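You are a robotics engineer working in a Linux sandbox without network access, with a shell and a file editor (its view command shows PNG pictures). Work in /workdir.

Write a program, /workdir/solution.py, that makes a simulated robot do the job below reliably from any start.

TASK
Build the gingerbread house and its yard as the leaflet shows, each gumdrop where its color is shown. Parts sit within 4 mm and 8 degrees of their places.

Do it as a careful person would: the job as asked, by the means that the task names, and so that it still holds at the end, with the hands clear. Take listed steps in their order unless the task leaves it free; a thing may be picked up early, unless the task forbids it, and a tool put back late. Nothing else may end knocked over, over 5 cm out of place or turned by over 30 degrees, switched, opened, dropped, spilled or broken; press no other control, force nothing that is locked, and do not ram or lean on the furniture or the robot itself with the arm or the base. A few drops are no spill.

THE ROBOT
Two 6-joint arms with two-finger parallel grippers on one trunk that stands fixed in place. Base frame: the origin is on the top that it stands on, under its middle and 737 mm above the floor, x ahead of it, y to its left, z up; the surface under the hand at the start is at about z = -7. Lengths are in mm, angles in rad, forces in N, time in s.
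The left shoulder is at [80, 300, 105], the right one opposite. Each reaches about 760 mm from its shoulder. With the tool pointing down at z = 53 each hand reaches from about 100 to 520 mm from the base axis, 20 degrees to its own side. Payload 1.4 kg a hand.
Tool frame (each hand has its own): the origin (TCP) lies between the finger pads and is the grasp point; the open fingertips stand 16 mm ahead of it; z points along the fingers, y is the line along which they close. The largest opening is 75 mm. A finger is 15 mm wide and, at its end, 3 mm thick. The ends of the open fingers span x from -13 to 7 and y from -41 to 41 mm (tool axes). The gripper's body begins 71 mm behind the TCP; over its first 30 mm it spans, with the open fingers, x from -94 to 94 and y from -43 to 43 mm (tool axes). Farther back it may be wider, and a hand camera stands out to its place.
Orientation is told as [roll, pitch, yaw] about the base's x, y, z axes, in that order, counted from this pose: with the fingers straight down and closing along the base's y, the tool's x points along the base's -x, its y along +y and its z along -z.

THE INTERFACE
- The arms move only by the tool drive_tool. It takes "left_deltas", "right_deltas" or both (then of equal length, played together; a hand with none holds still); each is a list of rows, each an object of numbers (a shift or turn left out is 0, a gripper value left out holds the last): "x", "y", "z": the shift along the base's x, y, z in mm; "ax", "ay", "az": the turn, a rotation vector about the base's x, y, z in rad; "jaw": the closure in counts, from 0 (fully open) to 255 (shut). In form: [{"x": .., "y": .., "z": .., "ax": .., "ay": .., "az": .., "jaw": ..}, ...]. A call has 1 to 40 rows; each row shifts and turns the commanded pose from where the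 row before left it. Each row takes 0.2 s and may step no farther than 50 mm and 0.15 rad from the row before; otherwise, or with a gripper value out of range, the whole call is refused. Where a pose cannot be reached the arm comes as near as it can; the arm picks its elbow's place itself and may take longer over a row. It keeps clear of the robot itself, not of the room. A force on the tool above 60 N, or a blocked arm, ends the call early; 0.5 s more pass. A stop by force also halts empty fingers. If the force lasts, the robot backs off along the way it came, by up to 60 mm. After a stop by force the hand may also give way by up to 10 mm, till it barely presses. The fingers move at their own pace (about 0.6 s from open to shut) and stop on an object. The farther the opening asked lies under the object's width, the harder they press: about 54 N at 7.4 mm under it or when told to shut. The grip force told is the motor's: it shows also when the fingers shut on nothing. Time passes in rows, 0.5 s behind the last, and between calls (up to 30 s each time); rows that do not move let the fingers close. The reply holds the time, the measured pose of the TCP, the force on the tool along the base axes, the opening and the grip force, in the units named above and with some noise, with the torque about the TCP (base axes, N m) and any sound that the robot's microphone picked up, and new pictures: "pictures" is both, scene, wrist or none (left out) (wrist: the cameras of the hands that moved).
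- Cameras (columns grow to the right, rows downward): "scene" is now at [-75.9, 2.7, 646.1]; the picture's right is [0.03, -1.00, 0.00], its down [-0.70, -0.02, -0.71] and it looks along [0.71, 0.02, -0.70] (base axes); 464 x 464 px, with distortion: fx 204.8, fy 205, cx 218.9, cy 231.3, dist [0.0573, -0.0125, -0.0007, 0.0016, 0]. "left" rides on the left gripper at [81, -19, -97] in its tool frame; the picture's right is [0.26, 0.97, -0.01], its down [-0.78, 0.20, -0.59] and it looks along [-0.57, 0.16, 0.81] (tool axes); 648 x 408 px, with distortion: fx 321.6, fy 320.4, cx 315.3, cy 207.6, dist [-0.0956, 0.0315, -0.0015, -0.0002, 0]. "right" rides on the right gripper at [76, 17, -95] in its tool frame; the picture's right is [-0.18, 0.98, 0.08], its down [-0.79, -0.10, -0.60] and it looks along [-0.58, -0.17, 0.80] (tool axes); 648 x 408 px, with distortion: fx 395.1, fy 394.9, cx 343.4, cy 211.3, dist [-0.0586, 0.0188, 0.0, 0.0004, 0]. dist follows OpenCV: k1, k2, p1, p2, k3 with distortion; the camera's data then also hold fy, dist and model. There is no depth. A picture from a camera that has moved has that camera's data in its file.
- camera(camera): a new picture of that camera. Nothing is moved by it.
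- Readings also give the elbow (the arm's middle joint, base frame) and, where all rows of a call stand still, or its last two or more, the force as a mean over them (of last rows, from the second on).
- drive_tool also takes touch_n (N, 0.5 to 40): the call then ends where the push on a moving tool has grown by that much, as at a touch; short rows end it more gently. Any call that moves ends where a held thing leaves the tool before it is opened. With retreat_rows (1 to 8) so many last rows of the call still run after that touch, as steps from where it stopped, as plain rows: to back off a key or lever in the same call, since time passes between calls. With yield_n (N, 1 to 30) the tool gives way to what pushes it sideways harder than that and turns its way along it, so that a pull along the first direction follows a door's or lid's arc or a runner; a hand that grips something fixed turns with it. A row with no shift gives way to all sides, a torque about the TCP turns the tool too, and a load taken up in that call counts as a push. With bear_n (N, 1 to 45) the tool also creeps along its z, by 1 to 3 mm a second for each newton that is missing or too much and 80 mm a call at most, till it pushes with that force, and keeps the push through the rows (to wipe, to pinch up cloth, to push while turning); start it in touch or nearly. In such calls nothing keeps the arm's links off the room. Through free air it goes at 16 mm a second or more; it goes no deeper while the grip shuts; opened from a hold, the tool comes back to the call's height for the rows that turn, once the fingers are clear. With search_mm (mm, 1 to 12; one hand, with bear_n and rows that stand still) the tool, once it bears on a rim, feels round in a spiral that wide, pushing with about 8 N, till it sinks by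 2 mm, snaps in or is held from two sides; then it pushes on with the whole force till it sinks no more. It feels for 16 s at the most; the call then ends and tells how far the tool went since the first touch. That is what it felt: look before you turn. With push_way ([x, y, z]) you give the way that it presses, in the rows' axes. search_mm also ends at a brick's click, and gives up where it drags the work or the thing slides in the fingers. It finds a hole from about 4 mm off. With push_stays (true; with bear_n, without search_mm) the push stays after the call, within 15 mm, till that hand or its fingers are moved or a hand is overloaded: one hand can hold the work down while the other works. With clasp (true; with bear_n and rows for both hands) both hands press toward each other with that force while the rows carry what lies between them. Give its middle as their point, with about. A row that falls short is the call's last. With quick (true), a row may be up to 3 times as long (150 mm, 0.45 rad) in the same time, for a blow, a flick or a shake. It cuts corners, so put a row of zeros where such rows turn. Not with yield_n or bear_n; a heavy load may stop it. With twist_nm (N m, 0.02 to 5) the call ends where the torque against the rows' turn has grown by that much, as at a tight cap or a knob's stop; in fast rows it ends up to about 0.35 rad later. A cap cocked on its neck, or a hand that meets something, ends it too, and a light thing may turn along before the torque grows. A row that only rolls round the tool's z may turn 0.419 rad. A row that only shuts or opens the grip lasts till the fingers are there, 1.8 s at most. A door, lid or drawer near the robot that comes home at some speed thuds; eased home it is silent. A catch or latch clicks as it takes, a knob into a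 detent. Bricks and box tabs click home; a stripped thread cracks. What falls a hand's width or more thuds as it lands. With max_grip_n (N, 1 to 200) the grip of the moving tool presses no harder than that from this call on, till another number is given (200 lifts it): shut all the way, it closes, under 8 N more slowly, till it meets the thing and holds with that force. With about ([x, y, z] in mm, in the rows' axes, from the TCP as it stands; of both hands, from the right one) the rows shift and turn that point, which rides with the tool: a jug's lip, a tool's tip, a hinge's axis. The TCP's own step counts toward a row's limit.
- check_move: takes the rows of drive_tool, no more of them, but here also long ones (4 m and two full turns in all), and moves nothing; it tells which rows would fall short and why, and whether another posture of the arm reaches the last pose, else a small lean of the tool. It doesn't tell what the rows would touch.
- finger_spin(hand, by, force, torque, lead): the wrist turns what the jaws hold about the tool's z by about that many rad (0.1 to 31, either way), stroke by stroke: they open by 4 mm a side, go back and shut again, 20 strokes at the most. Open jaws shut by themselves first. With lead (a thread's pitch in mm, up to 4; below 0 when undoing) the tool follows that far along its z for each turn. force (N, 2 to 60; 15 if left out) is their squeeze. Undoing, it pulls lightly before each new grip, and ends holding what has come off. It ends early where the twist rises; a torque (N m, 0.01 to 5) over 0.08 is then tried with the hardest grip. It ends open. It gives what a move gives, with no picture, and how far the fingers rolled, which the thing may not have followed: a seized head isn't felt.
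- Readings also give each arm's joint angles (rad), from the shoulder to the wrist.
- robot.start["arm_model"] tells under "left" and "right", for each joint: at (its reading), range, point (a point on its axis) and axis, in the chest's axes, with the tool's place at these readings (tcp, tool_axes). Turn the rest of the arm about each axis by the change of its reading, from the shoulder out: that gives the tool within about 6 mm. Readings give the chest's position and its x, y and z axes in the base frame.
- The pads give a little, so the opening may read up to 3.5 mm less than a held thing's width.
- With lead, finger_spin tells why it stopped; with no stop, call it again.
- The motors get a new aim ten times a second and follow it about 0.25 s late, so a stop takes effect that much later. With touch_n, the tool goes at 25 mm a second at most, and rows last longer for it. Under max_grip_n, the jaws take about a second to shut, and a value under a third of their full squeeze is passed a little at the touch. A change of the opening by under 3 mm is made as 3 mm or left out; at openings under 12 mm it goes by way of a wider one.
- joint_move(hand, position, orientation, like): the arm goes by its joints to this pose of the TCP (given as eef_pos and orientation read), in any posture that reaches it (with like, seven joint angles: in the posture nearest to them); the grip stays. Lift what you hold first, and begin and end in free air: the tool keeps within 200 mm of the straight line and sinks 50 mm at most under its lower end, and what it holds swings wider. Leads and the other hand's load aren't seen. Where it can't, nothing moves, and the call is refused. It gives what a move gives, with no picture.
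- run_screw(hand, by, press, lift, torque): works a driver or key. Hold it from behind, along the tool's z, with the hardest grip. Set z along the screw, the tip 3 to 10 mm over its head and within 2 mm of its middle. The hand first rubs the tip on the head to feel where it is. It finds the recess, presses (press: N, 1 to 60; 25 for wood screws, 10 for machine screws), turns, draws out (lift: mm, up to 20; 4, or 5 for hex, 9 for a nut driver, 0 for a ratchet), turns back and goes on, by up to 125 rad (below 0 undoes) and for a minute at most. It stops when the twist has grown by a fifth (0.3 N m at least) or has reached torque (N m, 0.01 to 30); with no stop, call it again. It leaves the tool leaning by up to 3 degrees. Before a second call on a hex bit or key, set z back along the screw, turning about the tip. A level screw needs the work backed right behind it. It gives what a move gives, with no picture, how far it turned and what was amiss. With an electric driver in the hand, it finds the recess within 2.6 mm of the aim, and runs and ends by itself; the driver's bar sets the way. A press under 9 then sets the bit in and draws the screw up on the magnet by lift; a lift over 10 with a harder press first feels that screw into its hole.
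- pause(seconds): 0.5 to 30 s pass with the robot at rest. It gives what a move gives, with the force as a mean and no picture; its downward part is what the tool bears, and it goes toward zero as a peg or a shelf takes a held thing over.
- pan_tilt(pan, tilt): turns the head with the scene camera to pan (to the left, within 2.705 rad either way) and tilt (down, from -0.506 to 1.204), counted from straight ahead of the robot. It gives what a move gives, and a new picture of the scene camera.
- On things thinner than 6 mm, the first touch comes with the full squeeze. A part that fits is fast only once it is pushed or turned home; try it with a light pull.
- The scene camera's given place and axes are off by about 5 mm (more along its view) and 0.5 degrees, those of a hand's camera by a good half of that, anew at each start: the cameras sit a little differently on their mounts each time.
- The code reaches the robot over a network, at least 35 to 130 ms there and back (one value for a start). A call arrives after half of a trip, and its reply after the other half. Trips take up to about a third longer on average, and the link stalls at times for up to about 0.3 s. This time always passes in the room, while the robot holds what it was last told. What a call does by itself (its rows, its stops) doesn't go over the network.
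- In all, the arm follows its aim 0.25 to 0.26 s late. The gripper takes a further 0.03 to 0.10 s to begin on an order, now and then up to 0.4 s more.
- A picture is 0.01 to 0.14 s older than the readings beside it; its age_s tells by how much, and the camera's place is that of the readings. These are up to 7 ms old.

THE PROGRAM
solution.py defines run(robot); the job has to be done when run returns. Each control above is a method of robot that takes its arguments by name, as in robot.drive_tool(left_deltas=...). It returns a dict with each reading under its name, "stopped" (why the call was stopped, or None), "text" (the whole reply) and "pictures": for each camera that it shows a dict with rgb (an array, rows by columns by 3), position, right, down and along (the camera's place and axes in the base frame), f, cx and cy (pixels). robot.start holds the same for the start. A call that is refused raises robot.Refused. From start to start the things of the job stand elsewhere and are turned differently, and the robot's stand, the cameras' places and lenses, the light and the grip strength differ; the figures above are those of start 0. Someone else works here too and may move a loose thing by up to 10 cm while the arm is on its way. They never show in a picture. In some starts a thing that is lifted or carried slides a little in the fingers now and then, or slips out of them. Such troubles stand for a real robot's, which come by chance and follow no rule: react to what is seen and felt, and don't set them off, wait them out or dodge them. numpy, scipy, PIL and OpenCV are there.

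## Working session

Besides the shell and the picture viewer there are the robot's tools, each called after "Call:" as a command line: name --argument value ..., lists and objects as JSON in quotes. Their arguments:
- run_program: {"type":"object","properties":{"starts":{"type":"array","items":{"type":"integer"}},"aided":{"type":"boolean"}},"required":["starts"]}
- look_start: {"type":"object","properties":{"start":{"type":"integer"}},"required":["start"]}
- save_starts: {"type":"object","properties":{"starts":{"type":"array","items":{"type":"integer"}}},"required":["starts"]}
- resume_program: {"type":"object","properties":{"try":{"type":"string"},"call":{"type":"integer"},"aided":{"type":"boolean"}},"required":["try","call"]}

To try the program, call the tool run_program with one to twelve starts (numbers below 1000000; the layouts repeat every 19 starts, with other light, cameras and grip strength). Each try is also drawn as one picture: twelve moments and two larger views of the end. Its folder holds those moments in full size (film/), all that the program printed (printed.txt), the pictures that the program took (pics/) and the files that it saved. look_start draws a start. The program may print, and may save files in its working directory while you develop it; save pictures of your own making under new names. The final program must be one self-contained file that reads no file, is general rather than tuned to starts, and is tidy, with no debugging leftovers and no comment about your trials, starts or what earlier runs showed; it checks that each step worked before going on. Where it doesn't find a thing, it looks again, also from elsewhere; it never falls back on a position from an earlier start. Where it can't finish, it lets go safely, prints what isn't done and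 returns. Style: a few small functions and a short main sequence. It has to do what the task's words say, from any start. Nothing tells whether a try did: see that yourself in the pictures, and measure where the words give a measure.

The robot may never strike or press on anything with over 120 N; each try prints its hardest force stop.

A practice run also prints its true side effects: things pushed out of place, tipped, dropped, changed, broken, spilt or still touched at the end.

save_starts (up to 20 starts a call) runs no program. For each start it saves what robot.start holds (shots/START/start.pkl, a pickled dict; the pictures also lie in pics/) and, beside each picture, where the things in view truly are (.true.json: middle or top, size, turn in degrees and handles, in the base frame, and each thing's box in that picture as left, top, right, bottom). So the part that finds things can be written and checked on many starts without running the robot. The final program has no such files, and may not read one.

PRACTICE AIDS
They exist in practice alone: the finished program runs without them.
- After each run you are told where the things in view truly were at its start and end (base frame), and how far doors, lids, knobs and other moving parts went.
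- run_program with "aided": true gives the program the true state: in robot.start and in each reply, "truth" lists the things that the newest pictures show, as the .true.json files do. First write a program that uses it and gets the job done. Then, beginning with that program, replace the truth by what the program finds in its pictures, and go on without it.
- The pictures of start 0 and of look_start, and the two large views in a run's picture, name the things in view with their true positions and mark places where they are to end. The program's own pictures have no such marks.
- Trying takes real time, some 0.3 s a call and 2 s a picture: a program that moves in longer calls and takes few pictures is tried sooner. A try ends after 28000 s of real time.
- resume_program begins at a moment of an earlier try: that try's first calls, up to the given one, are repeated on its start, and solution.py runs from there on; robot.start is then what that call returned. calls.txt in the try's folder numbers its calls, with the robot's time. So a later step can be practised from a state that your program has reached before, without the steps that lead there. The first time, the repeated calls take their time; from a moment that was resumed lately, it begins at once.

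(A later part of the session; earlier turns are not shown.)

View /workdir/tmp/a.png

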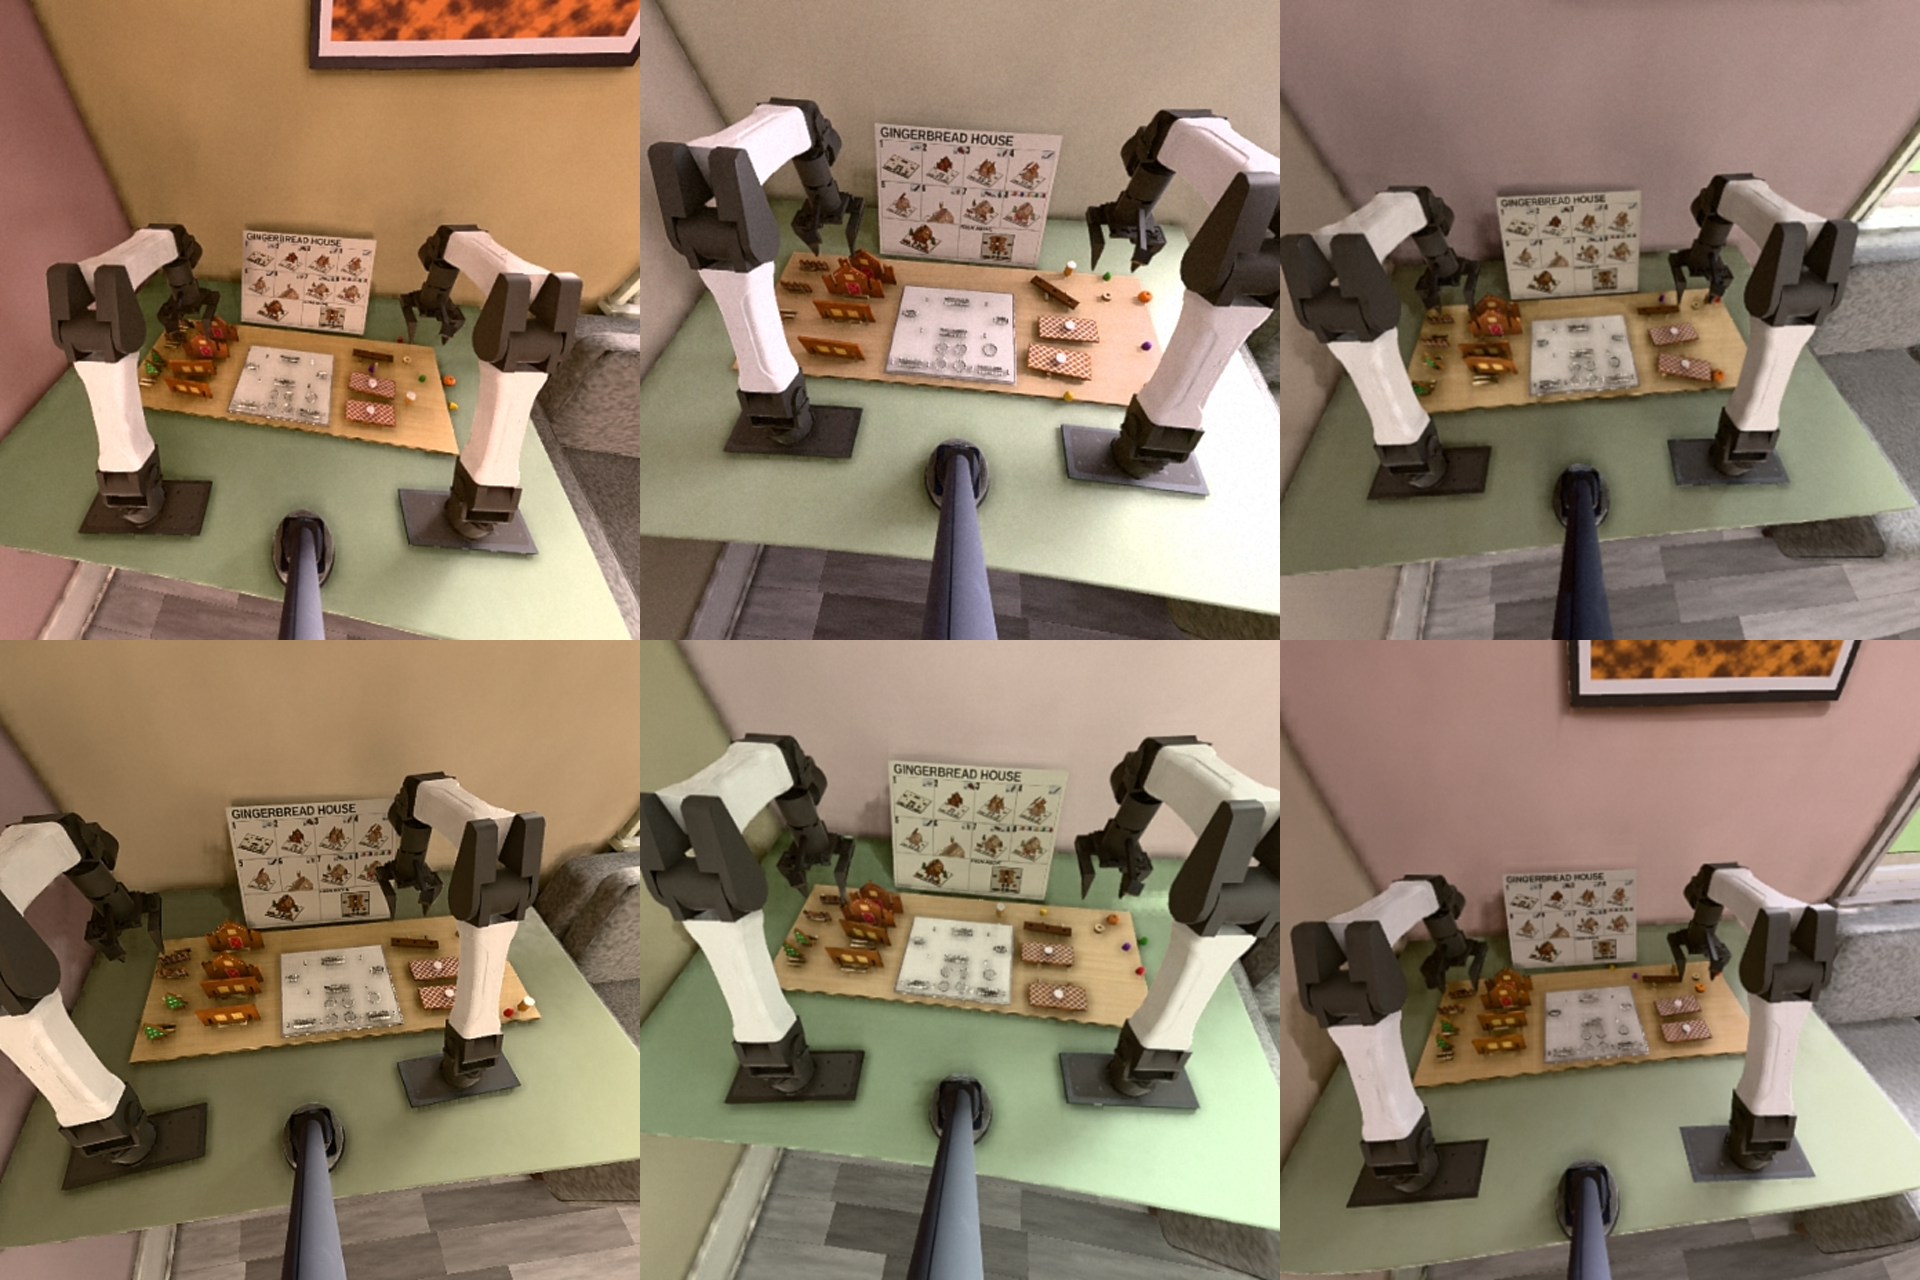

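```bash
cd /workdir; grep -E "==|cake|pastry|leaflet" tmp/tab.txt | cut -c1-100; grep -vE "==" tmp/tab.txt | awk '{print $1,$2}' | sort | uniq -c; grep -vE "==" tmp/tab.txt | grep -vE " 0 \[" 
```

```text
== start 0 [0.031, 0.778] [('scene', (464, 464), 204.8), ('right', (408, 648), 395.1), ('left', (408
== start 1 [0.07, 0.958] [('scene', (464, 464), 235.3), ('right', (408, 648), 397.0), ('left', (408,
   iced cake board [283.0, 25.0, 11.0] [269.0, 229.0, 16.0] -91.0 0 [3.0, 19.0] 
   pastry work board [318.0, 24.0, 3.0] [876.0, 329.0, 25.0] -91.0 0 [-9.0, 16.0] 
== start 2 [-0.03, 0.925] [('scene', (464, 464), 205.3), ('right', (408, 648), 349.6), ('left', (408
   iced cake board [328.0, -10.0, 14.0] [267.0, 227.0, 16.0] -87.0 0 [6.0, 22.0] 
== start 3 [-0.206, 0.946] [('scene', (464, 464), 223.6), ('right', (408, 648), 340.7), ('left', (40
   iced cake board [301.0, -104.0, 12.0] [268.0, 228.0, 16.0] -95.0 0 [4.0, 20.0] 
   pastry work board [336.0, -107.0, 4.0] [873.0, 327.0, 25.0] -95.0 0 [-8.0, 17.0] 
== start 4 [0.012, 0.983] [('scene', (464, 464), 230.8), ('right', (408, 648), 361.0), ('left', (408
== start 5 [-0.052, 0.773] [('scene', (464, 464), 204.2), ('right', (408, 648), 363.4), ('left', (40
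   iced cake board [352.0, -28.0, 18.0] [252.0, 215.0, 15.0] -87.0 0 [10.0, 25.0] 
== start 6 [-0.108, 1.072] [('scene', (464, 464), 228.6), ('right', (408, 648), 319.1), ('left', (40
== start 7 [-0.04, 0.979] [('scene', (464, 464), 230.0), ('right', (408, 648), 324.0), ('left', (408
== start 8 [-0.061, 1.011] [('scene', (464, 464), 186.4), ('right', (408, 648), 330.0), ('left', (40
   gingerbread house leaflet [593.0, 27.0, 127.0] [416.0, 191.0, 263.0] -89.0 0 [-5.0, 258.0] 
   iced cake board [286.0, -1.0, 15.0] [263.0, 224.0, 16.0] -89.0 0 [7.0, 23.0] 
   pastry work board [320.0, 0.0, 8.0] [856.0, 321.0, 24.0] -89.0 0 [-5.0, 20.0] 
== start 9 [0.035, 0.768] [('scene', (464, 464), 163.4), ('right', (408, 648), 361.6), ('left', (408
== start 10 [0.058, 1.061] [('scene', (464, 464), 203.1), ('right', (408, 648), 343.5), ('left', (40
   pastry work board [322.0, 19.0, 7.0] [867.0, 325.0, 25.0] -88.0 0 [-6.0, 19.0] 
== start 11 [0.12, 0.855] [('scene', (464, 464), 233.2), ('right', (408, 648), 353.0), ('left', (408
== start 12 [0.054, 0.993] [('scene', (464, 464), 239.8), ('right', (408, 648), 347.6), ('left', (40
   iced cake board [265.0, 18.0, 17.0] [257.0, 219.0, 15.0] -94.0 0 [10.0, 25.0] 
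   pastry work board [298.0, 16.0, 10.0] [839.0, 314.0, 24.0] -94.0 0 [-2.0, 22.0] 
== start 13 [-0.094, 0.951] [('scene', (464, 464), 188.5), ('right', (408, 648), 369.8), ('left', (4
   gingerbread house leaflet [580.0, 31.0, 124.0] [398.0, 182.0, 251.0] -95.0 0 [-2.0, 249.0] 
== start 14 [-0.028, 0.909] [('scene', (464, 464), 190.6), ('right', (408, 648), 395.0), ('left', (4
   pastry work board [340.0, -24.0, 5.0] [851.0, 319.0, 24.0] -96.0 0 [-7.0, 17.0] 
== start 15 [-0.021, 0.99] [('scene', (464, 464), 232.0), ('right', (408, 648), 345.2), ('left', (40
   pastry work board [324.0, -11.0, 7.0] [852.0, 320.0, 24.0] -89.0 0 [-5.0, 19.0] 
== start 16 [-0.002, 0.913] [('scene', (464, 464), 204.9), ('right', (408, 648), 364.1), ('left', (4
== start 17 [-0.037, 1.0] [('scene', (464, 464), 236.0), ('right', (408, 648), 358.1), ('left', (408
== start 18 [-0.106, 0.733] [('scene', (464, 464), 190.4), ('right', (408, 648), 383.8), ('left', (4
   iced cake board [343.0, -38.0, 10.0] [258.0, 220.0, 15.0] -86.0 0 [2.0, 17.0] 
     19 chocolate ridge
     38 gingerbread fence
     38 gingerbread gable
      2 gingerbread house
     38 gingerbread roof
     33 gingerbread tree
     38 gingerbread wall
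     12 green gumdrop
      7 iced cake
     10 marzipan pumpkin
      7 pastry work
     19 purple gumdrop
     15 red gumdrop
     14 wafer chimney
     14 yellow gumdrop
   yellow gumdrop [287.0, -362.0, 0.0] [16.0, 16.0, 18.0] -25.0 92 [-10.0, 10.0] 
   marzipan pumpkin [164.0, -459.0, 5.0] [28.0, 28.0, 26.0] 145.0 12 [-11.0, 22.0] 
   red gumdrop [487.0, -395.0, -1.0] [16.0, 16.0, 18.0] -90.0 92 [-12.0, 9.0] 
   green gumdrop [193.0, -86.0, 3.0] [16.0, 16.0, 18.0] -100.0 92 [-7.0, 14.0] 
   yellow gumdrop [144.0, -199.0, 2.0] [17.0, 17.0, 19.0] -83.0 92 [-10.0, 14.0] 
   gingerbread tree [275.0, 311.0, 37.0] [41.0, 6.0, 67.0] 94.0 1 [4.0, 71.0] 
```

```bash
cd /workdir; cat > tmp/kin.py <<'E'
import numpy as np, pickle
from scipy.spatial.transform import Rotation as Ro
from scipy.optimize import least_squares
d=pickle.load(open('/workdir/shots/0/start.pkl','rb'))
M=d['arm_model']; CH=np.array(d['chest position'])
R0=np.diag([-1.,1,-1])
def fk(side,q,M=M):
    m=M[side]; R=np.eye(3); t=np.zeros(3)
    for i in range(7):
        a=np.array(m['axis'][i]); 
        if not a.any(): continue
        a=a/np.linalg.norm(a); p=np.array(m['point'][i])
        Ri=Ro.from_rotvec(a*(q[i]-m['at'][i])).as_matrix()
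        t=t+R@(p-Ri@p); R=R@Ri
    return R@np.array(m['tcp'])+t+CH, R@np.array(m['tool_axes']).T
def rpy(r,p,y): return Ro.from_euler('xyz',[r,p,y]).as_matrix()@R0
def ik(side,p,R,q0=None):
    m=M[side]; idx=[0,1,3,4,5,6]
    lo=np.array(m['range'])[idx,0]; hi=np.array(m['range'])[idx,1]
    def f(x):
        q=np.zeros(7); q[idx]=x
        pp,RR=fk(side,q)
        return np.r_[pp-p,200*Ro.from_matrix(RR@R.T).as_rotvec()]
    r=least_squares(f,np.array(m['at'])[idx],bounds=(lo,hi))
    return r.x,np.linalg.norm(r.fun)
if __name__=='__main__':
    np.set_printoptions(precision=2,suppress=True)
    for yaw in [0,1.57,-1.57]:
      print('yaw',yaw)
      for z in [10,60,110,160,200,240]:
        ok=[r for r in range(100,700,20) if ik('left',np.array([60+r,300,z]),rpy(0,0,yaw))[1]<0.5]
        print(z, ok[0] if ok else None, ok[-1] if ok else None, len(ok))
    for pitch in [-0.2,-0.4,-0.6]:
      print('pitch',pitch)
      for z in [10,60,110,160,200,240,300]:
        ok=[r for r in range(100,800,20) if ik('left',np.array([60+r,300,z]),rpy(0,pitch,0))[1]<0.5]
        print(z, ok[0] if ok else None, ok[-1] if ok else None, len(ok))
E
python3 tmp/kin.py
```

```text
yaw 0
10 100 460 19
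60 100 440 18
110 100 400 16
160 140 320 10
200 None None 0
240 None None 0
yaw 1.57
10 100 500 21
60 100 480 20
110 100 440 18
160 160 360 11
200 None None 0
240 None None 0
yaw -1.57
10 100 500 21
60 100 480 20
110 100 440 18
160 160 360 11
200 None None 0
240 None None 0
pitch -0.2
10 100 500 21
60 100 500 21
110 100 460 19
160 100 420 17
200 160 360 11
240 None None 0
300 None None 0
pitch -0.4
10 100 560 24
60 100 540 23
110 100 520 22
160 100 480 20
200 100 460 19
240 160 400 13
300 None None 0
pitch -0.6
10 100 620 27
60 100 600 26
110 100 580 25
160 100 540 23
200 100 520 22
240 100 480 20
300 180 400 12
```

```bash
cd /workdir; cat > tmp/explib.py <<'E'
import numpy as np, pickle
from scipy.spatial.transform import Rotation as Ro
R0=np.diag([-1.,1,-1])
def rpy(r,p,y): return Ro.from_euler('xyz',[r,p,y]).as_matrix()@R0
class X:
    def __init__(s,robot):
        s.r=robot; s.last=robot.start; s.log=[('start',None,robot.start)]
        s.cmd={h:s.pose(h) for h in ('left','right')}
    def pose(s,h): return np.array(s.last[h+'_eef_pos']),rpy(*s.last[h+'_orientation'])
    def go(s,h,p,R,jaw=None,step=30,astep=0.12,tag='',still=1,**kw):
        p0,Rr=s.cmd[h]; d=np.array(p,float)-p0; w=Ro.from_matrix(R@Rr.T).as_rotvec()
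        n=int(max(1,np.ceil(np.linalg.norm(d)/step),np.ceil(np.linalg.norm(w)/astep)))
        row=dict(zip(['x','y','z','ax','ay','az'],map(float,np.r_[d,w]/n)))
        if jaw is not None: row['jaw']=jaw
        s.last=s.r.drive_tool(**{h+'_deltas':[row]*n+[{}]*still},**kw)
        s.cmd[h]=(np.array(p,float),R)
        pp,RR=s.pose(h)
        print(tag,h,np.round(p,1),'err',np.round(pp-p,1),np.round(Ro.from_matrix(RR@R.T).as_rotvec(),3),s.last['stopped'],s.last[h+'_wrist_force'],s.last['time'])
        s.log.append((tag,(h,np.array(p,float),R),s.last))
        return s.last
    def pic(s,h,tag=''):
        r=s.r.camera(camera=h); s.log.append((tag,None,r)); return r
    def save(s): pickle.dump(s.log,open('log.pkl','wb'))
E
cat tmp/explib.py > solution.py; cat >> solution.py <<'E'
def run(robot):
    x=X(robot)
    print(robot.start.get('truth'))
    x.go('left',[397,297,200],rpy(0,-0.45,0))
    x.go('right',[397,-297,200],rpy(0,-0.45,0))
    x.go('right',[400,-100,200],rpy(0,-0.6,0.3),pictures='wrist')
    print(x.last['text']); print(x.last.keys())
    for y in (-100,0,100):
        x.go('right',[540,y,220],rpy(0,-0.7,0.0),pictures='wrist')
    for y in (100,0,-100):
        x.go('right',[510,y,140],rpy(0,-0.6,0.0),pictures='wrist')
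    for y in (-80,80):
        x.go('right',[490,y,70],rpy(0,-0.5,0.0),pictures='wrist')
    x.go('right',[400,0,150],rpy(0,-0.3,0.0),pictures='wrist')
    x.go('right',[280,0,130],rpy(0,0,0.0),pictures='wrist')
    x.go('right',[200,0,130],rpy(0,0,0.0),pictures='wrist')
    r=x.pic('right'); print(r['text'], r.keys())
    x.save()
E
```

```text
(no output)
```

Call:
run_program --starts '[1]' --aided true

```text
start 1: the program ran to its end; ended at 23 s after 15 calls; force stops 0; side effects: none; picture: runs/003_start1/film.png
truly, at the start (base frame, mm): gingerbread gable middle [362.0, 262.0, 58.0], turned 89.0 degrees; gingerbread wall middle [203.0, 265.0, 36.0], turned 86.0 degrees; gingerbread fence middle [365.0, 402.0, 19.0], turned 87.0 degrees; gingerbread roof middle [222.0, -194.0, 21.0], turned 82.0 degrees; gingerbread gable middle [411.0, 241.0, 58.0], turned 84.0 degrees; gingerbread wall middle [293.0, 264.0, 36.0], turned 89.0 degrees; gingerbread fence middle [434.0, 382.0, 19.0], turned 89.0 degrees; gingerbread roof middle [301.0, -223.0, 21.0], turned 89.0 degrees; chocolate ridge middle [400.0, -203.0, 16.0], turned -129.0 degrees; wafer chimney middle [463.0, -243.0, 24.0], turned -76.0 degrees; green gumdrop middle [462.0, -337.0, 12.0], turned 150.0 degrees; yellow gumdrop middle [153.0, -206.0, 12.0], turned 3.0 degrees; purple gumdrop middle [276.0, -380.0, 12.0], turned -44.0 degrees; marzipan pumpkin middle [403.0, -407.0, 16.0], turned 63.0 degrees; pastry work board middle [318.0, 24.0, 3.0], turned -91.0 degrees; iced cake board middle [283.0, 25.0, 11.0], turned -91.0 degrees
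truly, at the end (base frame, mm): gingerbread gable middle [362.0, 262.0, 58.0], turned 89.0 degrees; gingerbread wall middle [203.0, 265.0, 36.0], turned 86.0 degrees; gingerbread fence middle [365.0, 402.0, 19.0], turned 87.0 degrees; gingerbread tree middle [212.0, 405.0, 39.0], turned 86.0 degrees; gingerbread roof middle [222.0, -194.0, 21.0], turned 82.0 degrees; gingerbread gable middle [411.0, 241.0, 58.0], turned 84.0 degrees; gingerbread wall middle [293.0, 264.0, 36.0], turned 89.0 degrees; gingerbread fence middle [434.0, 382.0, 19.0], turned 89.0 degrees; gingerbread tree middle [281.0, 418.0, 39.0], turned 93.0 degrees; gingerbread roof middle [301.0, -223.0, 21.0], turned 89.0 degrees; chocolate ridge middle [400.0, -203.0, 16.0], turned -129.0 degrees; wafer chimney middle [463.0, -243.0, 24.0], turned -76.0 degrees; red gumdrop middle [187.0, -361.0, 12.0], turned 45.0 degrees; yellow gumdrop middle [153.0, -206.0, 12.0], turned 3.0 degrees; purple gumdrop middle [276.0, -380.0, 12.0], turned -44.0 degrees; marzipan pumpkin middle [403.0, -407.0, 16.0], turned 63.0 degrees
5
 right [ 400 -100  200] err [-0.2 -1.6  0.2] [-0.003  0.004  0.001] None [-0.8, -0.2, -1.4] 5.8
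time: 5.8
left_eef_pos: [396.7, 297.8, 198.2]
left_orientation: [-0.002, -0.447, 0.0]
left_wrist_force: [-0.3, -1.3, -0.4]
left_ft_torque: [-0.02, -0.01, 0.0]
left_opening: 75.1
left_grip_force: 0.1
left_joint angles: [0.007, 0.033, 0.0, 1.517, 1.145, 1.573, 0.007]
left_elbow: [89.1, 300.0, 369.1]
right_eef_pos: [399.8, -101.6, 200.2]
right_orientation: [-0.002, -0.595, 0.302]
right_wrist_force: [-0.8, -0.2, -1.4]
right_ft_torque: [0.01, 0.03, 0.01]
right_opening: 75.1
right_grip_force: 0.1
right_joint angles: [0.567, 0.124, 0.0, 1.457, 0.983, 1.721, 0.222]
right_elbow: [104.0, -271.9, 367.2]
right joints allow a turn about the tool's z of: [1.92, -2.269]
chest position: [0.1, -0.0, 105.0]
chest axes: [[1.0, 0.0, 0.0], [0.0, 1.0, 0.0], [0.0, 0.0, 1.0]]
head pan, tilt: [0.07, 0.958]
dict_keys(['stopped', 'text', 'time', 'left_eef_pos', 'left_orientation', 'left_wrist_force', 'left_ft_torque', 'left_opening', 'left_grip_force', 'left_joint angles', 'left_elbow', 'right_eef_pos', 'right_orientation', 'right_wrist_force', 'right_ft_torque', 'right_opening', 'right_grip_force', 'right_joint angles', 'right_elbow', "right joints allow a turn about the tool's z of", 'chest position', 'chest axes', 'head pan, tilt', 'truth', 'pictures'])
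 right [ 540 -100  220] err [-2.1  0.1  4.7] [ 0.007 -0.002  0.004] None [0.3, 0.5, 0.3] 7.7
 right [540   0 220] err [ -3.6 -77.5   0.1] [ 0.002  0.002 -0.   ] None [-0.1, -0.4, 0.4] 8.7
 right [540 100 220] err [-4.200e+00 -1.755e+02  1.000e-01] [ 0.004 -0.002  0.001] None [0.4, 0.3, 0.1] 9.6
 right [510 100 140] err [  -4.3 -177.8   -2.8] [-0.008  0.008 -0.001] None [-0.8, -0.4, -0.5] 11.1
 right [510   0 140] err [  -2.6 -174.4   -1.7] [-0.003  0.001 -0.004] None [0.9, 0.1, 0.9] 12.7
 right [ 510 -100  140] err [   0.  -177.5   -2.7] [-0.002  0.003 -0.005] None [1.2, -0.1, 1.1] 14.4
 right [490 -80  70] err [  -1.8 -177.1    1.3] [ 0.003 -0.008  0.001] None [1.4, -0.7, 1.1] 15.9
 right [490  80  70] err [  -4.1 -176.5    2. ] [ 0.004 -0.006  0.002] None [-0.5, -0.7, -1.3] 18.0
 right [400   0 150] err [  -3.5 -173.7   -1.8] [-0.007 -0.002 -0.   ] None [1.0, 0.3, 0.0] 19.8
 right [280   0 130] err [  -2.9 -176.2    2.3] [-0.004 -0.002  0.005] None [1.9, 1.2, 0.4] 21.7
 right [200   0 130] err [  -3.  -175.8    3.9] [ 0.    -0.003  0.005] None [-0.1, -0.3, 0.8] 23.2
taken dict_keys(['stopped', 'text', 'taken', 'truth', 'pictures'])
```

```bash
cd /workdir; ls runs/003_start1 runs/003_start1/pics runs/003_start1/film; cat runs/003_start1/calls.txt | cut -c1-200; python3 -c "
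import pickle
L=pickle.load(open('runs/003_start1/log.pkl','rb'))
print(L[5][2]['text'])
print(L[5][2]['truth'][:3])
"
```

```text
runs/003_start1:
calls.txt
film
film.png
log.pkl
pics
printed.txt
solution.py

runs/003_start1/film:
00_0s.png
01_0s.png
02_6s.png
03_6s.png
04_11s.png
05_11s.png
06_18s.png
07_18s.png
08_23s.png
09_23s.png
10_23s.png
11_23s.png

runs/003_start1/pics:
000_left.json
000_left.png
000_right.json
000_right.png
000_scene.json
000_scene.png
003_right.json
003_right.png
005_right.json
005_right.png
006_right.json
006_right.png
007_right.json
007_right.png
008_right.json
008_right.png
010_right.json
010_right.png
011_right.json
011_right.png
012_right.json
012_right.png
013_right.json
013_right.png
015_right.json
015_right.png
016_right.json
016_right.png
017_right.json
017_right.png
019_right.json
019_right.png
1 1.7 s drive_tool
2 3.5 s drive_tool
3 5.8 s drive_tool
4 7.7 s drive_tool
5 8.7 s drive_tool
6 9.6 s drive_tool
7 11.1 s drive_tool
8 12.7 s drive_tool
9 14.4 s drive_tool
10 15.9 s drive_tool
11 18.0 s drive_tool
12 19.8 s drive_tool
13 21.7 s drive_tool
14 23.2 s drive_tool
15 23.3 s camera
time: 8.7
left_eef_pos: [396.7, 297.7, 198.2]
left_orientation: [-0.002, -0.447, 0.0]
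left_wrist_force: [0.0, 0.0, 0.9]
left_ft_torque: [0.0, 0.02, 0.02]
left_opening: 75.1
left_grip_force: 0.0
left_joint angles: [0.007, 0.033, 0.0, 1.517, 1.145, 1.573, 0.007]
left_elbow: [89.1, 300.0, 369.1]
right_eef_pos: [536.4, -77.5, 220.1]
right_orientation: [0.003, -0.698, -0.002]
right_wrist_force: [-0.1, -0.4, 0.4]
right_ft_torque: [0.0, 0.0, 0.02]
right_opening: 75.1
right_grip_force: 0.2
right_joint angles: [0.503, 0.836, 0.0, 0.323, 1.347, 1.885, 0.401]
right_elbow: [249.0, -196.1, 282.1]
right hand out of reach, approached as far as the arm can: row 2 (row 2: the arm can't take that pose from this posture; short by 28.0 mm and 0.0 rad)
right joints allow a turn about the tool's z of: [0.175, 0.0]
chest position: [0.1, -0.0, 105.0]
chest axes: [[1.0, 0.0, 0.0], [0.0, 1.0, 0.0], [0.0, 0.0, 1.0]]
head pan, tilt: [0.07, 0.958]
[{'name': 'gingerbread gable', 'centre': [362.0, 262.0, 58.0], 'size': [131.0, 6.0, 111.0], 'yaw': 89.0, 'tilt': 0, 'foot_top_z': [3.0, 113.0]}, {'name': 'gingerbread wall', 'centre': [203.0, 265.0, 36.0], 'size': [119.0, 6.0, 66.0], 'yaw': 86.0, 'tilt': 0, 'foot_top_z': [3.0, 69.0]}, {'name': 'gingerbread fence', 'centre': [365.0, 402.0, 19.0], 'size': [66.0, 6.0, 32.0], 'yaw': 87.0, 'tilt': 0, 'foot_top_z': [3.0, 35.0]}]
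```

View /workdir/runs/003_start1/film.png

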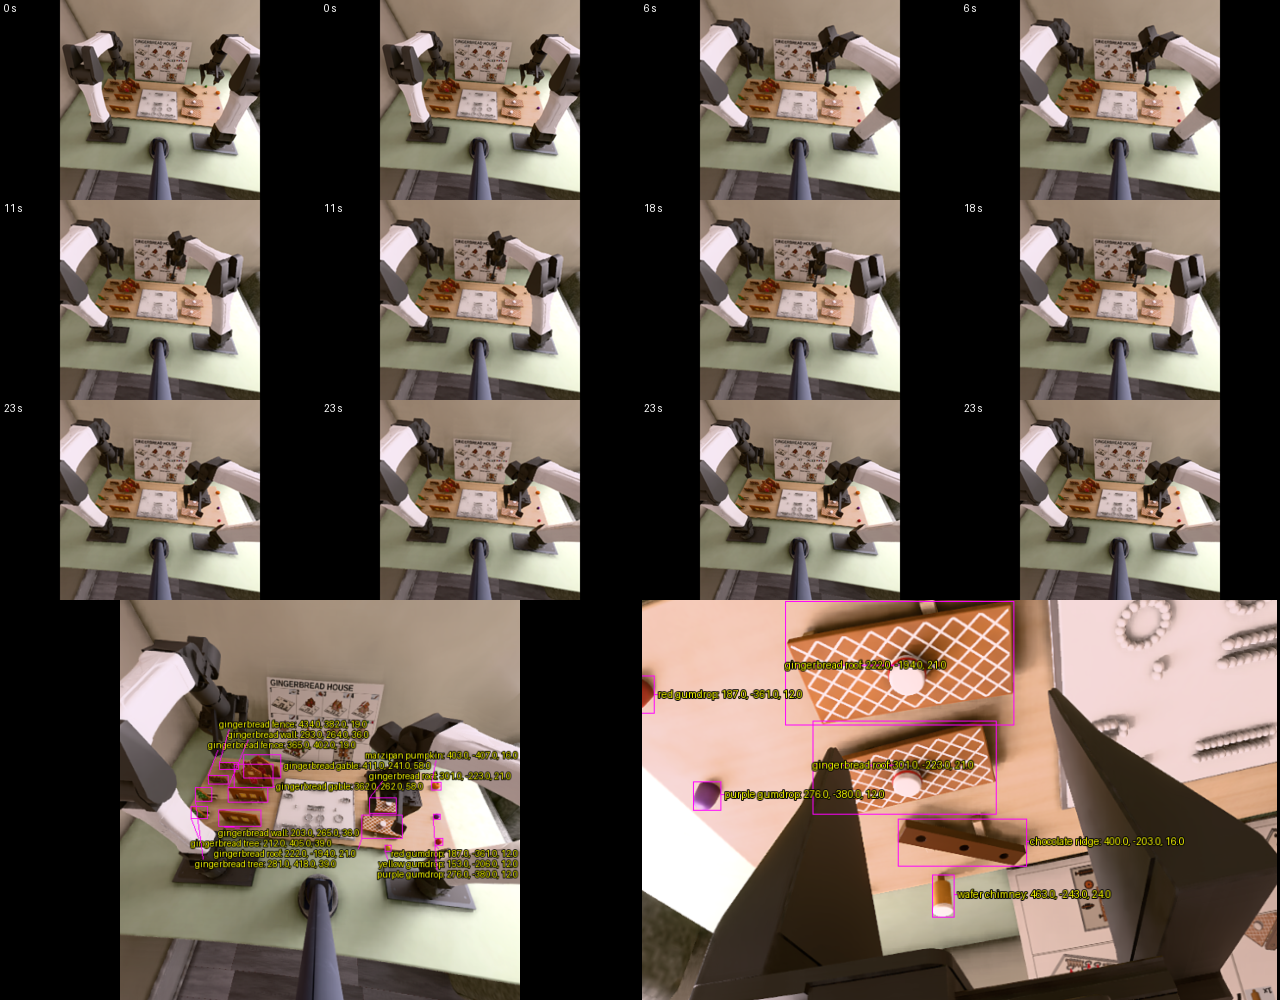

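```bash
cd /workdir; cat > tmp/kin2.py <<'E'
import sys; sys.path.insert(0,'/workdir/tmp')
from kin import *
np.set_printoptions(precision=3,suppress=True)
def zero(side,M,q):
    m=M[side]; R=np.eye(3); t=np.zeros(3); out=[]
    for i in range(7):
        a=np.array(m['axis'][i]); 
        if not a.any(): continue
        a=a/np.linalg.norm(a); p=np.array(m['point'][i])
        out.append(np.r_[R@p+t,R@a])
        Ri=Ro.from_rotvec(a*(q[i]-m['at'][i])).as_matrix()
        t=t+R@(p-Ri@p); R=R@Ri
    return np.array(out),R@np.array(m['tcp'])+t, R@np.array(m['tool_axes']).T
for side in ('left','right'):
    A=[zero(side,pickle.load(open(f'/workdir/shots/{s}/start.pkl','rb'))['arm_model'],[0,0,0,np.pi/2,np.pi/2,np.pi/2,0]) for s in range(19)]
    for k in range(3): print(np.mean([a[k] for a in A],0)); print('sd',np.std([a[k] for a in A],0).max())
L=pickle.load(open('/workdir/runs/003_start1/log.pkl','rb'))
for t,c,r in L[:-1]:
    p,R=fk('right',r['right_joint angles'],L[0][2]['arm_model'])
    Rr=rpy(*r['right_orientation'])
    s=''
    if 'right' in r['pictures']:
        c=r['pictures']['right']; s=(Rr.T@(c['position']-r['right_eef_pos']),Rr.T@c['along'])
    print(p-r['right_eef_pos'],Ro.from_matrix(R@Rr.T).as_rotvec(),s)
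for s in range(19):
    r=pickle.load(open(f'/workdir/shots/{s}/start.pkl','rb'))
    o=[]
    for h in ('left','right'):
        Rr=rpy(*r[h+'_orientation']);c=r['pictures'][h]; o+=[np.round(Rr.T@(c['position']-r[h+'_eef_pos'])),np.round(Rr.T@c['along'],2)]
    print(s,*o)
E
python3 tmp/kin2.py
```

```text
[[ 60.    300.    -40.9     0.      0.     -1.   ]
 [ 80.002 299.962   0.      0.      1.      0.   ]
 [ 79.989 299.991 264.036   0.      1.      0.   ]
 [324.993 299.975 324.033   0.      1.     -0.   ]
 [364.498 299.993 250.022   1.     -0.      0.   ]
 [324.986 299.983 214.725   0.      0.      1.   ]]
sd 0.03903543302664959
[280.976 299.997  83.729]
sd 0.03510583656157826
[[-1.  0. -0.]
 [ 0.  1. -0.]
 [ 0. -0. -1.]]
sd 8.973326608554664e-05
[[  60.    -300.     -40.9      0.       0.       1.   ]
 [  80.001 -299.967    0.      -0.       1.       0.   ]
 [  79.991 -299.975  264.04    -0.       1.      -0.   ]
 [ 324.972 -299.982  324.042   -0.       1.      -0.   ]
 [ 364.476 -299.998  250.036   -1.      -0.      -0.   ]
 [ 324.968 -300.004  214.742    0.      -0.      -1.   ]]
sd 0.04012311108980247
[ 280.978 -299.997   83.727]
sd 0.03904070258576241
[[-1. -0.  0.]
 [-0.  1. -0.]
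 [-0.  0. -1.]]
sd 8.219789515480691e-05
[ 0.049  0.347 -0.344] [0.001 0.001 0.   ] (array([ 75.397,  14.287, -95.622]), array([-0.693, -0.144,  0.707]))
[ 0.049  0.147 -0.344] [0.001 0.001 0.   ] 
[ 0.107 -0.053  0.278] [-0.001 -0.001 -0.001] 
[ 0.176 -0.048 -0.195] [-0.     0.    -0.001] (array([ 75.424,  14.155, -95.513]), array([-0.692, -0.145,  0.707]))
[ 0.163 -0.124  0.329] [ 0.    -0.001 -0.002] (array([ 75.409,  14.52 , -95.342]), array([-0.693, -0.145,  0.707]))
[ 0.316 -0.168 -0.256] [ 0.001 -0.001 -0.001] (array([ 75.176,  14.348, -95.391]), array([-0.693, -0.144,  0.707]))
[ 0.     0.039 -0.708] [-0.002  0.003  0.   ] (array([ 75.228,  14.44 , -95.768]), array([-0.692, -0.145,  0.708]))
[0.035 0.161 0.368] [-0.001 -0.002 -0.001] (array([ 75.468,  14.225, -95.484]), array([-0.693, -0.144,  0.706]))
[ 0.04  -0.332  0.211] [ 0.002  0.    -0.001] (array([ 75.163,  14.084, -95.926]), array([-0.692, -0.144,  0.707]))
[ 0.369 -0.075  0.226] [ 0.001 -0.002  0.001] (array([ 75.243,  14.146, -95.429]), array([-0.693, -0.143,  0.707]))
[-0.037  0.285  0.596] [ 0.    -0.001  0.   ] (array([ 75.295,  14.087, -95.785]), array([-0.693, -0.144,  0.707]))
[ 0.072 -0.312 -0.334] [-0.     0.     0.001] (array([ 75.234,  14.276, -95.237]), array([-0.693, -0.144,  0.706]))
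[ 0.068 -0.513  0.148] [0. 0. 0.] (array([ 75.299,  14.032, -95.515]), array([-0.692, -0.144,  0.707]))
[-0.009  0.57  -0.229] [0.001 0.001 0.   ] (array([ 75.537,  14.397, -95.41 ]), array([-0.693, -0.144,  0.707]))
[0.216 0.235 0.015] [ 0.    -0.001 -0.001] (array([ 75.444,  14.179, -95.327]), array([-0.693, -0.145,  0.706]))
0 [ 80. -19. -97.] [-0.57  0.16  0.81] [ 76.  17. -96.] [-0.58 -0.17  0.8 ]
1 [ 80. -11. -96.] [-0.58  0.09  0.81] [ 75.  14. -96.] [-0.69 -0.14  0.71]
2 [ 81. -14. -95.] [-0.64  0.18  0.75] [ 82.  17. -96.] [-0.61 -0.06  0.79]
3 [ 81. -20. -95.] [-0.68  0.16  0.71] [ 77.  20. -97.] [-0.59 -0.13  0.8 ]
4 [ 81. -16. -94.] [-0.6   0.12  0.79] [ 85.  14. -97.] [-0.61 -0.16  0.77]
5 [ 84. -11. -98.] [-0.59  0.09  0.8 ] [ 77.  21. -97.] [-0.62 -0.19  0.76]
6 [  77.  -16. -100.] [-0.66  0.13  0.74] [ 85.  16. -98.] [-0.68 -0.21  0.71]
7 [  79.  -14. -100.] [-0.65  0.18  0.74] [ 76.  15. -95.] [-0.67 -0.09  0.74]
8 [ 82. -15. -98.] [-0.6   0.18  0.78] [ 80.  20. -98.] [-0.61 -0.19  0.77]
9 [ 81. -12. -96.] [-0.6   0.14  0.79] [ 79.  10. -98.] [-0.63 -0.12  0.77]
10 [ 84. -17. -97.] [-0.66  0.07  0.75] [ 80.  11. -95.] [-0.69 -0.14  0.71]
11 [ 85. -11. -98.] [-0.67  0.19  0.72] [ 77.  21. -95.] [-0.68 -0.12  0.72]
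12 [ 78. -16. -96.] [-0.69  0.12  0.72] [ 81.  11. -96.] [-0.59 -0.07  0.8 ]
13 [ 79. -16. -99.] [-0.64  0.1   0.76] [ 78.  13. -96.] [-0.64 -0.14  0.76]
14 [ 83. -13. -97.] [-0.62  0.08  0.78] [  84.   11. -100.] [-0.63 -0.07  0.77]
15 [ 73. -15. -94.] [-0.59  0.16  0.79] [ 84.  13. -95.] [-0.65 -0.14  0.75]
16 [ 77. -17. -94.] [-0.58  0.17  0.8 ] [ 85.  16. -97.] [-0.69 -0.1   0.72]
17 [  88.  -15. -100.] [-0.64  0.06  0.77] [ 79.  14. -96.] [-0.66 -0.2   0.73]
18 [  84.  -18. -100.] [-0.61  0.13  0.78] [ 86.  14. -98.] [-0.65 -0.15  0.74]
```

```bash
cd /workdir; cat > tmp/explib.py <<'E'
import numpy as np, pickle
from scipy.spatial.transform import Rotation as Ro
R0=np.diag([-1.,1,-1])
def rpy(r,p,y): return Ro.from_euler('xyz',[r,p,y]).as_matrix()@R0
def rot(v): return Ro.from_rotvec(v).as_matrix()
SG={'left':1,'right':-1}
def fk(h,q):
    A=rot([0,0,q[0]]); p=np.array([60,300*SG[h],105.])+A@[20,0,0]
    A=A@rot([0,q[1],0]); p=p+A@[0,0,264]
    A=A@rot([0,q[2],0]); p=p+A@[245,0,60]
    A=A@rot([0,q[3],0]); p=p+A@[0,0,-74]
    A=A@rot([q[4],0,0])@rot([0,0,q[5]])
    return p+A@[-44,0,-166.3],A@R0
def ik(h,p,R):
    A=R@R0; w=np.array(p)-A@[-44,0,-166.3]-[60,300*SG[h],105.]
    q0=np.arctan2(w[1],w[0]); th,q4,q5=Ro.from_matrix(rot([0,0,-q0])@A).as_euler('YXZ')
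    r=np.hypot(w[0],w[1])-20+74*np.sin(th); z=w[2]+74*np.cos(th)
    a,b=264,np.hypot(245,60); c=(r*r+z*z-a*a-b*b)/(2*a*b)
    e=np.arccos(np.clip(c,-1,1)); q1=np.arctan2(r,z)-np.arctan2(b*np.sin(e),a+b*np.cos(e)); q2=e-np.arctan2(245,60)
    q=np.array([q0,q1,q2,th-q1-q2,q4,q5])
    lo=np.array([-2.5,-1.536,-1.536,-3.107,-1.536,-2.059]);hi=np.array([2.5,2.059,1.483,-0.0349,1.536,2.059])
    return q,min((q-lo).min(),(hi-q).min(),0.97-c)
class X:
    def __init__(s,robot):
        s.r=robot; s.last=robot.start; s.log=[('start',None,robot.start)]
        s.cmd={h:s.pose(h) for h in ('left','right')}
    def pose(s,h): return np.array(s.last[h+'_eef_pos']),rpy(*s.last[h+'_orientation'])
    def go(s,h,p,R,jaw=None,step=30,astep=0.12,tag='',still=1,joint=False,**kw):
        p=np.array(p,float)
        q1,m=ik(h,p,R)
        if m<0.005: print(tag,'unreachable',p,m); return None
        p0,Rr=s.cmd[h]; d=p-p0; w=Ro.from_matrix(R@Rr.T).as_rotvec()
        n=int(max(1,np.ceil(np.linalg.norm(d)/step),np.ceil(np.linalg.norm(w)/astep)))
        P=[(p0+d*k/n,rot(w*k/n)@Rr) for k in range(n+1)]
        if joint or min(ik(h,*a)[1] for a in P)<0.005:
            q0=ik(h,p0,Rr)[0]; n+=2; P=[fk(h,q0+(q1-q0)*k/n) for k in range(n+1)]
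        rows=[dict(zip(['x','y','z','ax','ay','az'],map(float,np.r_[b[0]-a[0],Ro.from_matrix(b[1]@a[1].T).as_rotvec()]))) for a,b in zip(P,P[1:])]
        if jaw is not None: rows[0]['jaw']=jaw
        s.last=s.r.drive_tool(**{h+'_deltas':rows+[{}]*still},**kw)
        s.cmd[h]=(p,R)
        pp,RR=s.pose(h)
        print(tag,h,np.round(p,1),'err',np.round(pp-p,1),np.round(Ro.from_matrix(RR@R.T).as_rotvec(),3),s.last['stopped'],s.last[h+'_wrist_force'],s.last['time'],'SHORT' if 'out of reach' in s.last['text'] else '')
        s.log.append((tag,(h,p,R),s.last))
        return s.last
    def pic(s,h,tag=''):
        r=s.r.camera(camera=h); s.log.append((tag,None,r)); return r
    def save(s): pickle.dump(s.log,open('log.pkl','wb'))
E
cat tmp/explib.py > solution.py; cat >> solution.py <<'E'
def run(robot):
    x=X(robot)
    x.go('left',[397,297,200],rpy(0,-0.45,0))
    x.go('right',[397,-297,200],rpy(0,-0.45,0))
    x.go('right',[400,-100,200],rpy(0,-0.6,0.3))
    x.go('right',[470,-20,250],rpy(0,-0.8,0.2),pictures='wrist')
    for X0,Z,pit in ((590,255,-1.1),(530,170,-0.9),(470,90,-0.8)):
        for y in (-140,-40,60,150):
            x.go('right',[X0-(25 if y>100 else 0),y,Z],rpy(0,pit,0.1+y/500+0.1),pictures='wrist')
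    x.go('right',[400,0,190],rpy(0,-0.5,0.4),pictures='wrist')
    x.go('right',[330,0,160],rpy(0,-0.2,0.2),pictures='wrist')
    x.go('right',[280,20,130],rpy(0,0,0.0),pictures='wrist')
    x.go('right',[200,20,130],rpy(0,0,0.0),pictures='wrist')
    x.save()
E
```

```text
(no output)
```

Call:
run_program --starts '[8]' --aided true

```text
start 8: the program ran to its end; ended at 29 s after 17 calls; force stops 0; side effects: none; picture: runs/004_start8/film.png
truly, at the start (base frame, mm): gingerbread gable middle [356.0, 233.0, 61.0], turned 91.0 degrees; gingerbread wall middle [220.0, 232.0, 39.0], turned 91.0 degrees; gingerbread fence middle [341.0, 352.0, 23.0], turned 94.0 degrees; gingerbread roof middle [241.0, -235.0, 25.0], turned 103.0 degrees; gingerbread gable middle [424.0, 234.0, 61.0], turned 91.0 degrees; gingerbread wall middle [288.0, 233.0, 39.0], turned -90.0 degrees; gingerbread fence middle [437.0, 360.0, 23.0], turned 89.0 degrees; gingerbread tree middle [268.0, 390.0, 42.0], turned 86.0 degrees; gingerbread roof middle [325.0, -217.0, 25.0], turned 88.0 degrees; chocolate ridge middle [395.0, -211.0, 20.0], turned 101.0 degrees; red gumdrop middle [414.0, -374.0, 16.0], turned -27.0 degrees; yellow gumdrop middle [478.0, -385.0, 16.0], turned 123.0 degrees; purple gumdrop middle [318.0, -410.0, 16.0], turned -164.0 degrees; pastry work board middle [320.0, 0.0, 8.0], turned -89.0 degrees; gingerbread house leaflet middle [593.0, 27.0, 127.0], turned -89.0 degrees; iced cake board middle [286.0, -1.0, 15.0], turned -89.0 degrees
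truly, at the end (base frame, mm): gingerbread gable middle [356.0, 233.0, 61.0], turned 91.0 degrees; gingerbread wall middle [220.0, 232.0, 39.0], turned 91.0 degrees; gingerbread fence middle [341.0, 352.0, 23.0], turned 94.0 degrees; gingerbread tree middle [198.0, 375.0, 42.0], turned 81.0 degrees; gingerbread roof middle [241.0, -235.0, 25.0], turned 103.0 degrees; gingerbread gable middle [424.0, 234.0, 61.0], turned 91.0 degrees; gingerbread wall middle [288.0, 233.0, 39.0], turned -90.0 degrees; gingerbread fence middle [437.0, 360.0, 23.0], turned 89.0 degrees; gingerbread tree middle [268.0, 390.0, 42.0], turned 86.0 degrees; gingerbread roof middle [325.0, -217.0, 25.0], turned 88.0 degrees; chocolate ridge middle [395.0, -211.0, 20.0], turned 101.0 degrees; wafer chimney middle [250.0, -441.0, 16.0], turned -74.0 degrees; red gumdrop middle [414.0, -374.0, 16.0], turned -27.0 degrees; yellow gumdrop middle [478.0, -385.0, 16.0], turned 123.0 degrees; purple gumdrop middle [318.0, -410.0, 16.0], turned -164.0 degrees; marzipan pumpkin middle [151.0, -420.0, 10.0], turned -168.0 degrees
 left [397. 297. 200.] err [-0.9  0.5 -0.5] [0.    0.002 0.   ] None [-0.1, 0.5, 0.0] 1.6 
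 right [ 397. -297.  200.] err [ 0.2  0.6 -0.3] [0.002 0.007 0.001] None [-0.2, -0.2, -0.3] 3.1 
 right [ 400. -100.  200.] err [-1.2 -0.4  0. ] [ 0.001  0.003 -0.004] None [-0.6, -1.0, -0.9] 5.3 
 right [470. -20. 250.] err [-0.6 -2.7  0.7] [ 0.002 -0.003  0.003] None [-0.8, -0.8, -1.7] 6.9 
 right [ 590. -140.  255.] err [-3.4  0.4  3.7] [ 0.005 -0.001  0.003] None [-0.2, 0.2, 0.0] 8.9 
 right [590. -40. 255.] err [ 0.8 -2.2  0.3] [ 0.005 -0.004 -0.004] None [2.1, 1.3, 1.9] 10.5 
 unreachable [590.  60. 255.] -0.11450942317415413
 unreachable [565. 150. 255.] -0.3378770035034604
 right [ 530. -140.  170.] err [-0.2  1.2 -2.9] [-0.007  0.006  0.008] None [1.9, 0.9, 1.0] 12.2 
 right [530. -40. 170.] err [-0.8 -2.3  2.4] [ 0.003 -0.001 -0.007] None [-3.1, -2.8, -2.8] 13.8 
 right [530.  60. 170.] err [ 0.9 -3.9  3.1] [ 0.005 -0.01  -0.007] None [-1.5, -1.6, -0.3] 15.4 
 unreachable [505. 150. 170.] -0.07901390182146817
 right [ 470. -140.   90.] err [-0.7  1.7  1.2] [-0.008  0.009  0.006] None [0.5, 0.0, 0.1] 17.8 
 right [470. -40.  90.] err [-1.  -3.3  1.9] [ 0.    -0.001 -0.007] None [-1.2, -1.1, 1.0] 19.4 
 right [470.  60.  90.] err [-1.  -1.1  1. ] [ 0.004 -0.002 -0.005] None [-2.0, -2.3, -0.8] 20.9 
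 right [445. 150.  90.] err [ 1.4 -2.8  2.3] [ 0.004  0.001 -0.006] None [0.3, -2.4, -0.1] 22.5 
 right [400.   0. 190.] err [0.3 0.7 0.8] [-0.008  0.004 -0.   ] None [-0.2, 0.2, -1.3] 24.7 
 right [330.   0. 160.] err [ 1.8 -0.8  2.3] [-0.004 -0.007 -0.004] None [-0.2, -0.3, -0.3] 26.3 
 right [280.  20. 130.] err [ 0.7 -2.   2.3] [ 0.002 -0.01  -0.004] None [1.7, 1.3, 0.8] 27.7 
 right [200.  20. 130.] err [ 0.5 -0.9 -1.2] [-0.005  0.    -0.002] None [0.6, 1.5, 0.3] 29.1
```

```bash
cd /workdir; cat > tmp/mont.py <<'E'
import pickle,sys,cv2,numpy as np
def pics(run):
    L=pickle.load(open(f'/workdir/runs/{run}/log.pkl','rb'))
    return [(t,c,p) for t,_,r in L[1:] for c,p in r['pictures'].items()]
def mont(ims,cols,out,scale=1):
    ims=[cv2.resize(np.ascontiguousarray(i),None,fx=scale,fy=scale,interpolation=cv2.INTER_CUBIC if scale>1 else cv2.INTER_AREA) for i in ims]
    H=max(i.shape[0] for i in ims);W=max(i.shape[1] for i in ims)
    ims=[np.pad(i,((0,H-i.shape[0]),(0,W-i.shape[1]),(0,0))) for i in ims]
    while len(ims)%cols: ims.append(ims[0]*0)
    cv2.imwrite(out,np.vstack([np.hstack(ims[k:k+cols]) for k in range(0,len(ims),cols)])[:,:,::-1])
if __name__=='__main__':
    P=pics(sys.argv[1]); idx=eval(sys.argv[2])
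    mont([P[i][2]['rgb'][::-1,::-1] for i in idx],int(sys.argv[3]),'/workdir/tmp/a.png',float(sys.argv[4]))
E
python3 tmp/mont.py 004_start8 "range(0,9)" 3 1
```

```text
(no output)
```

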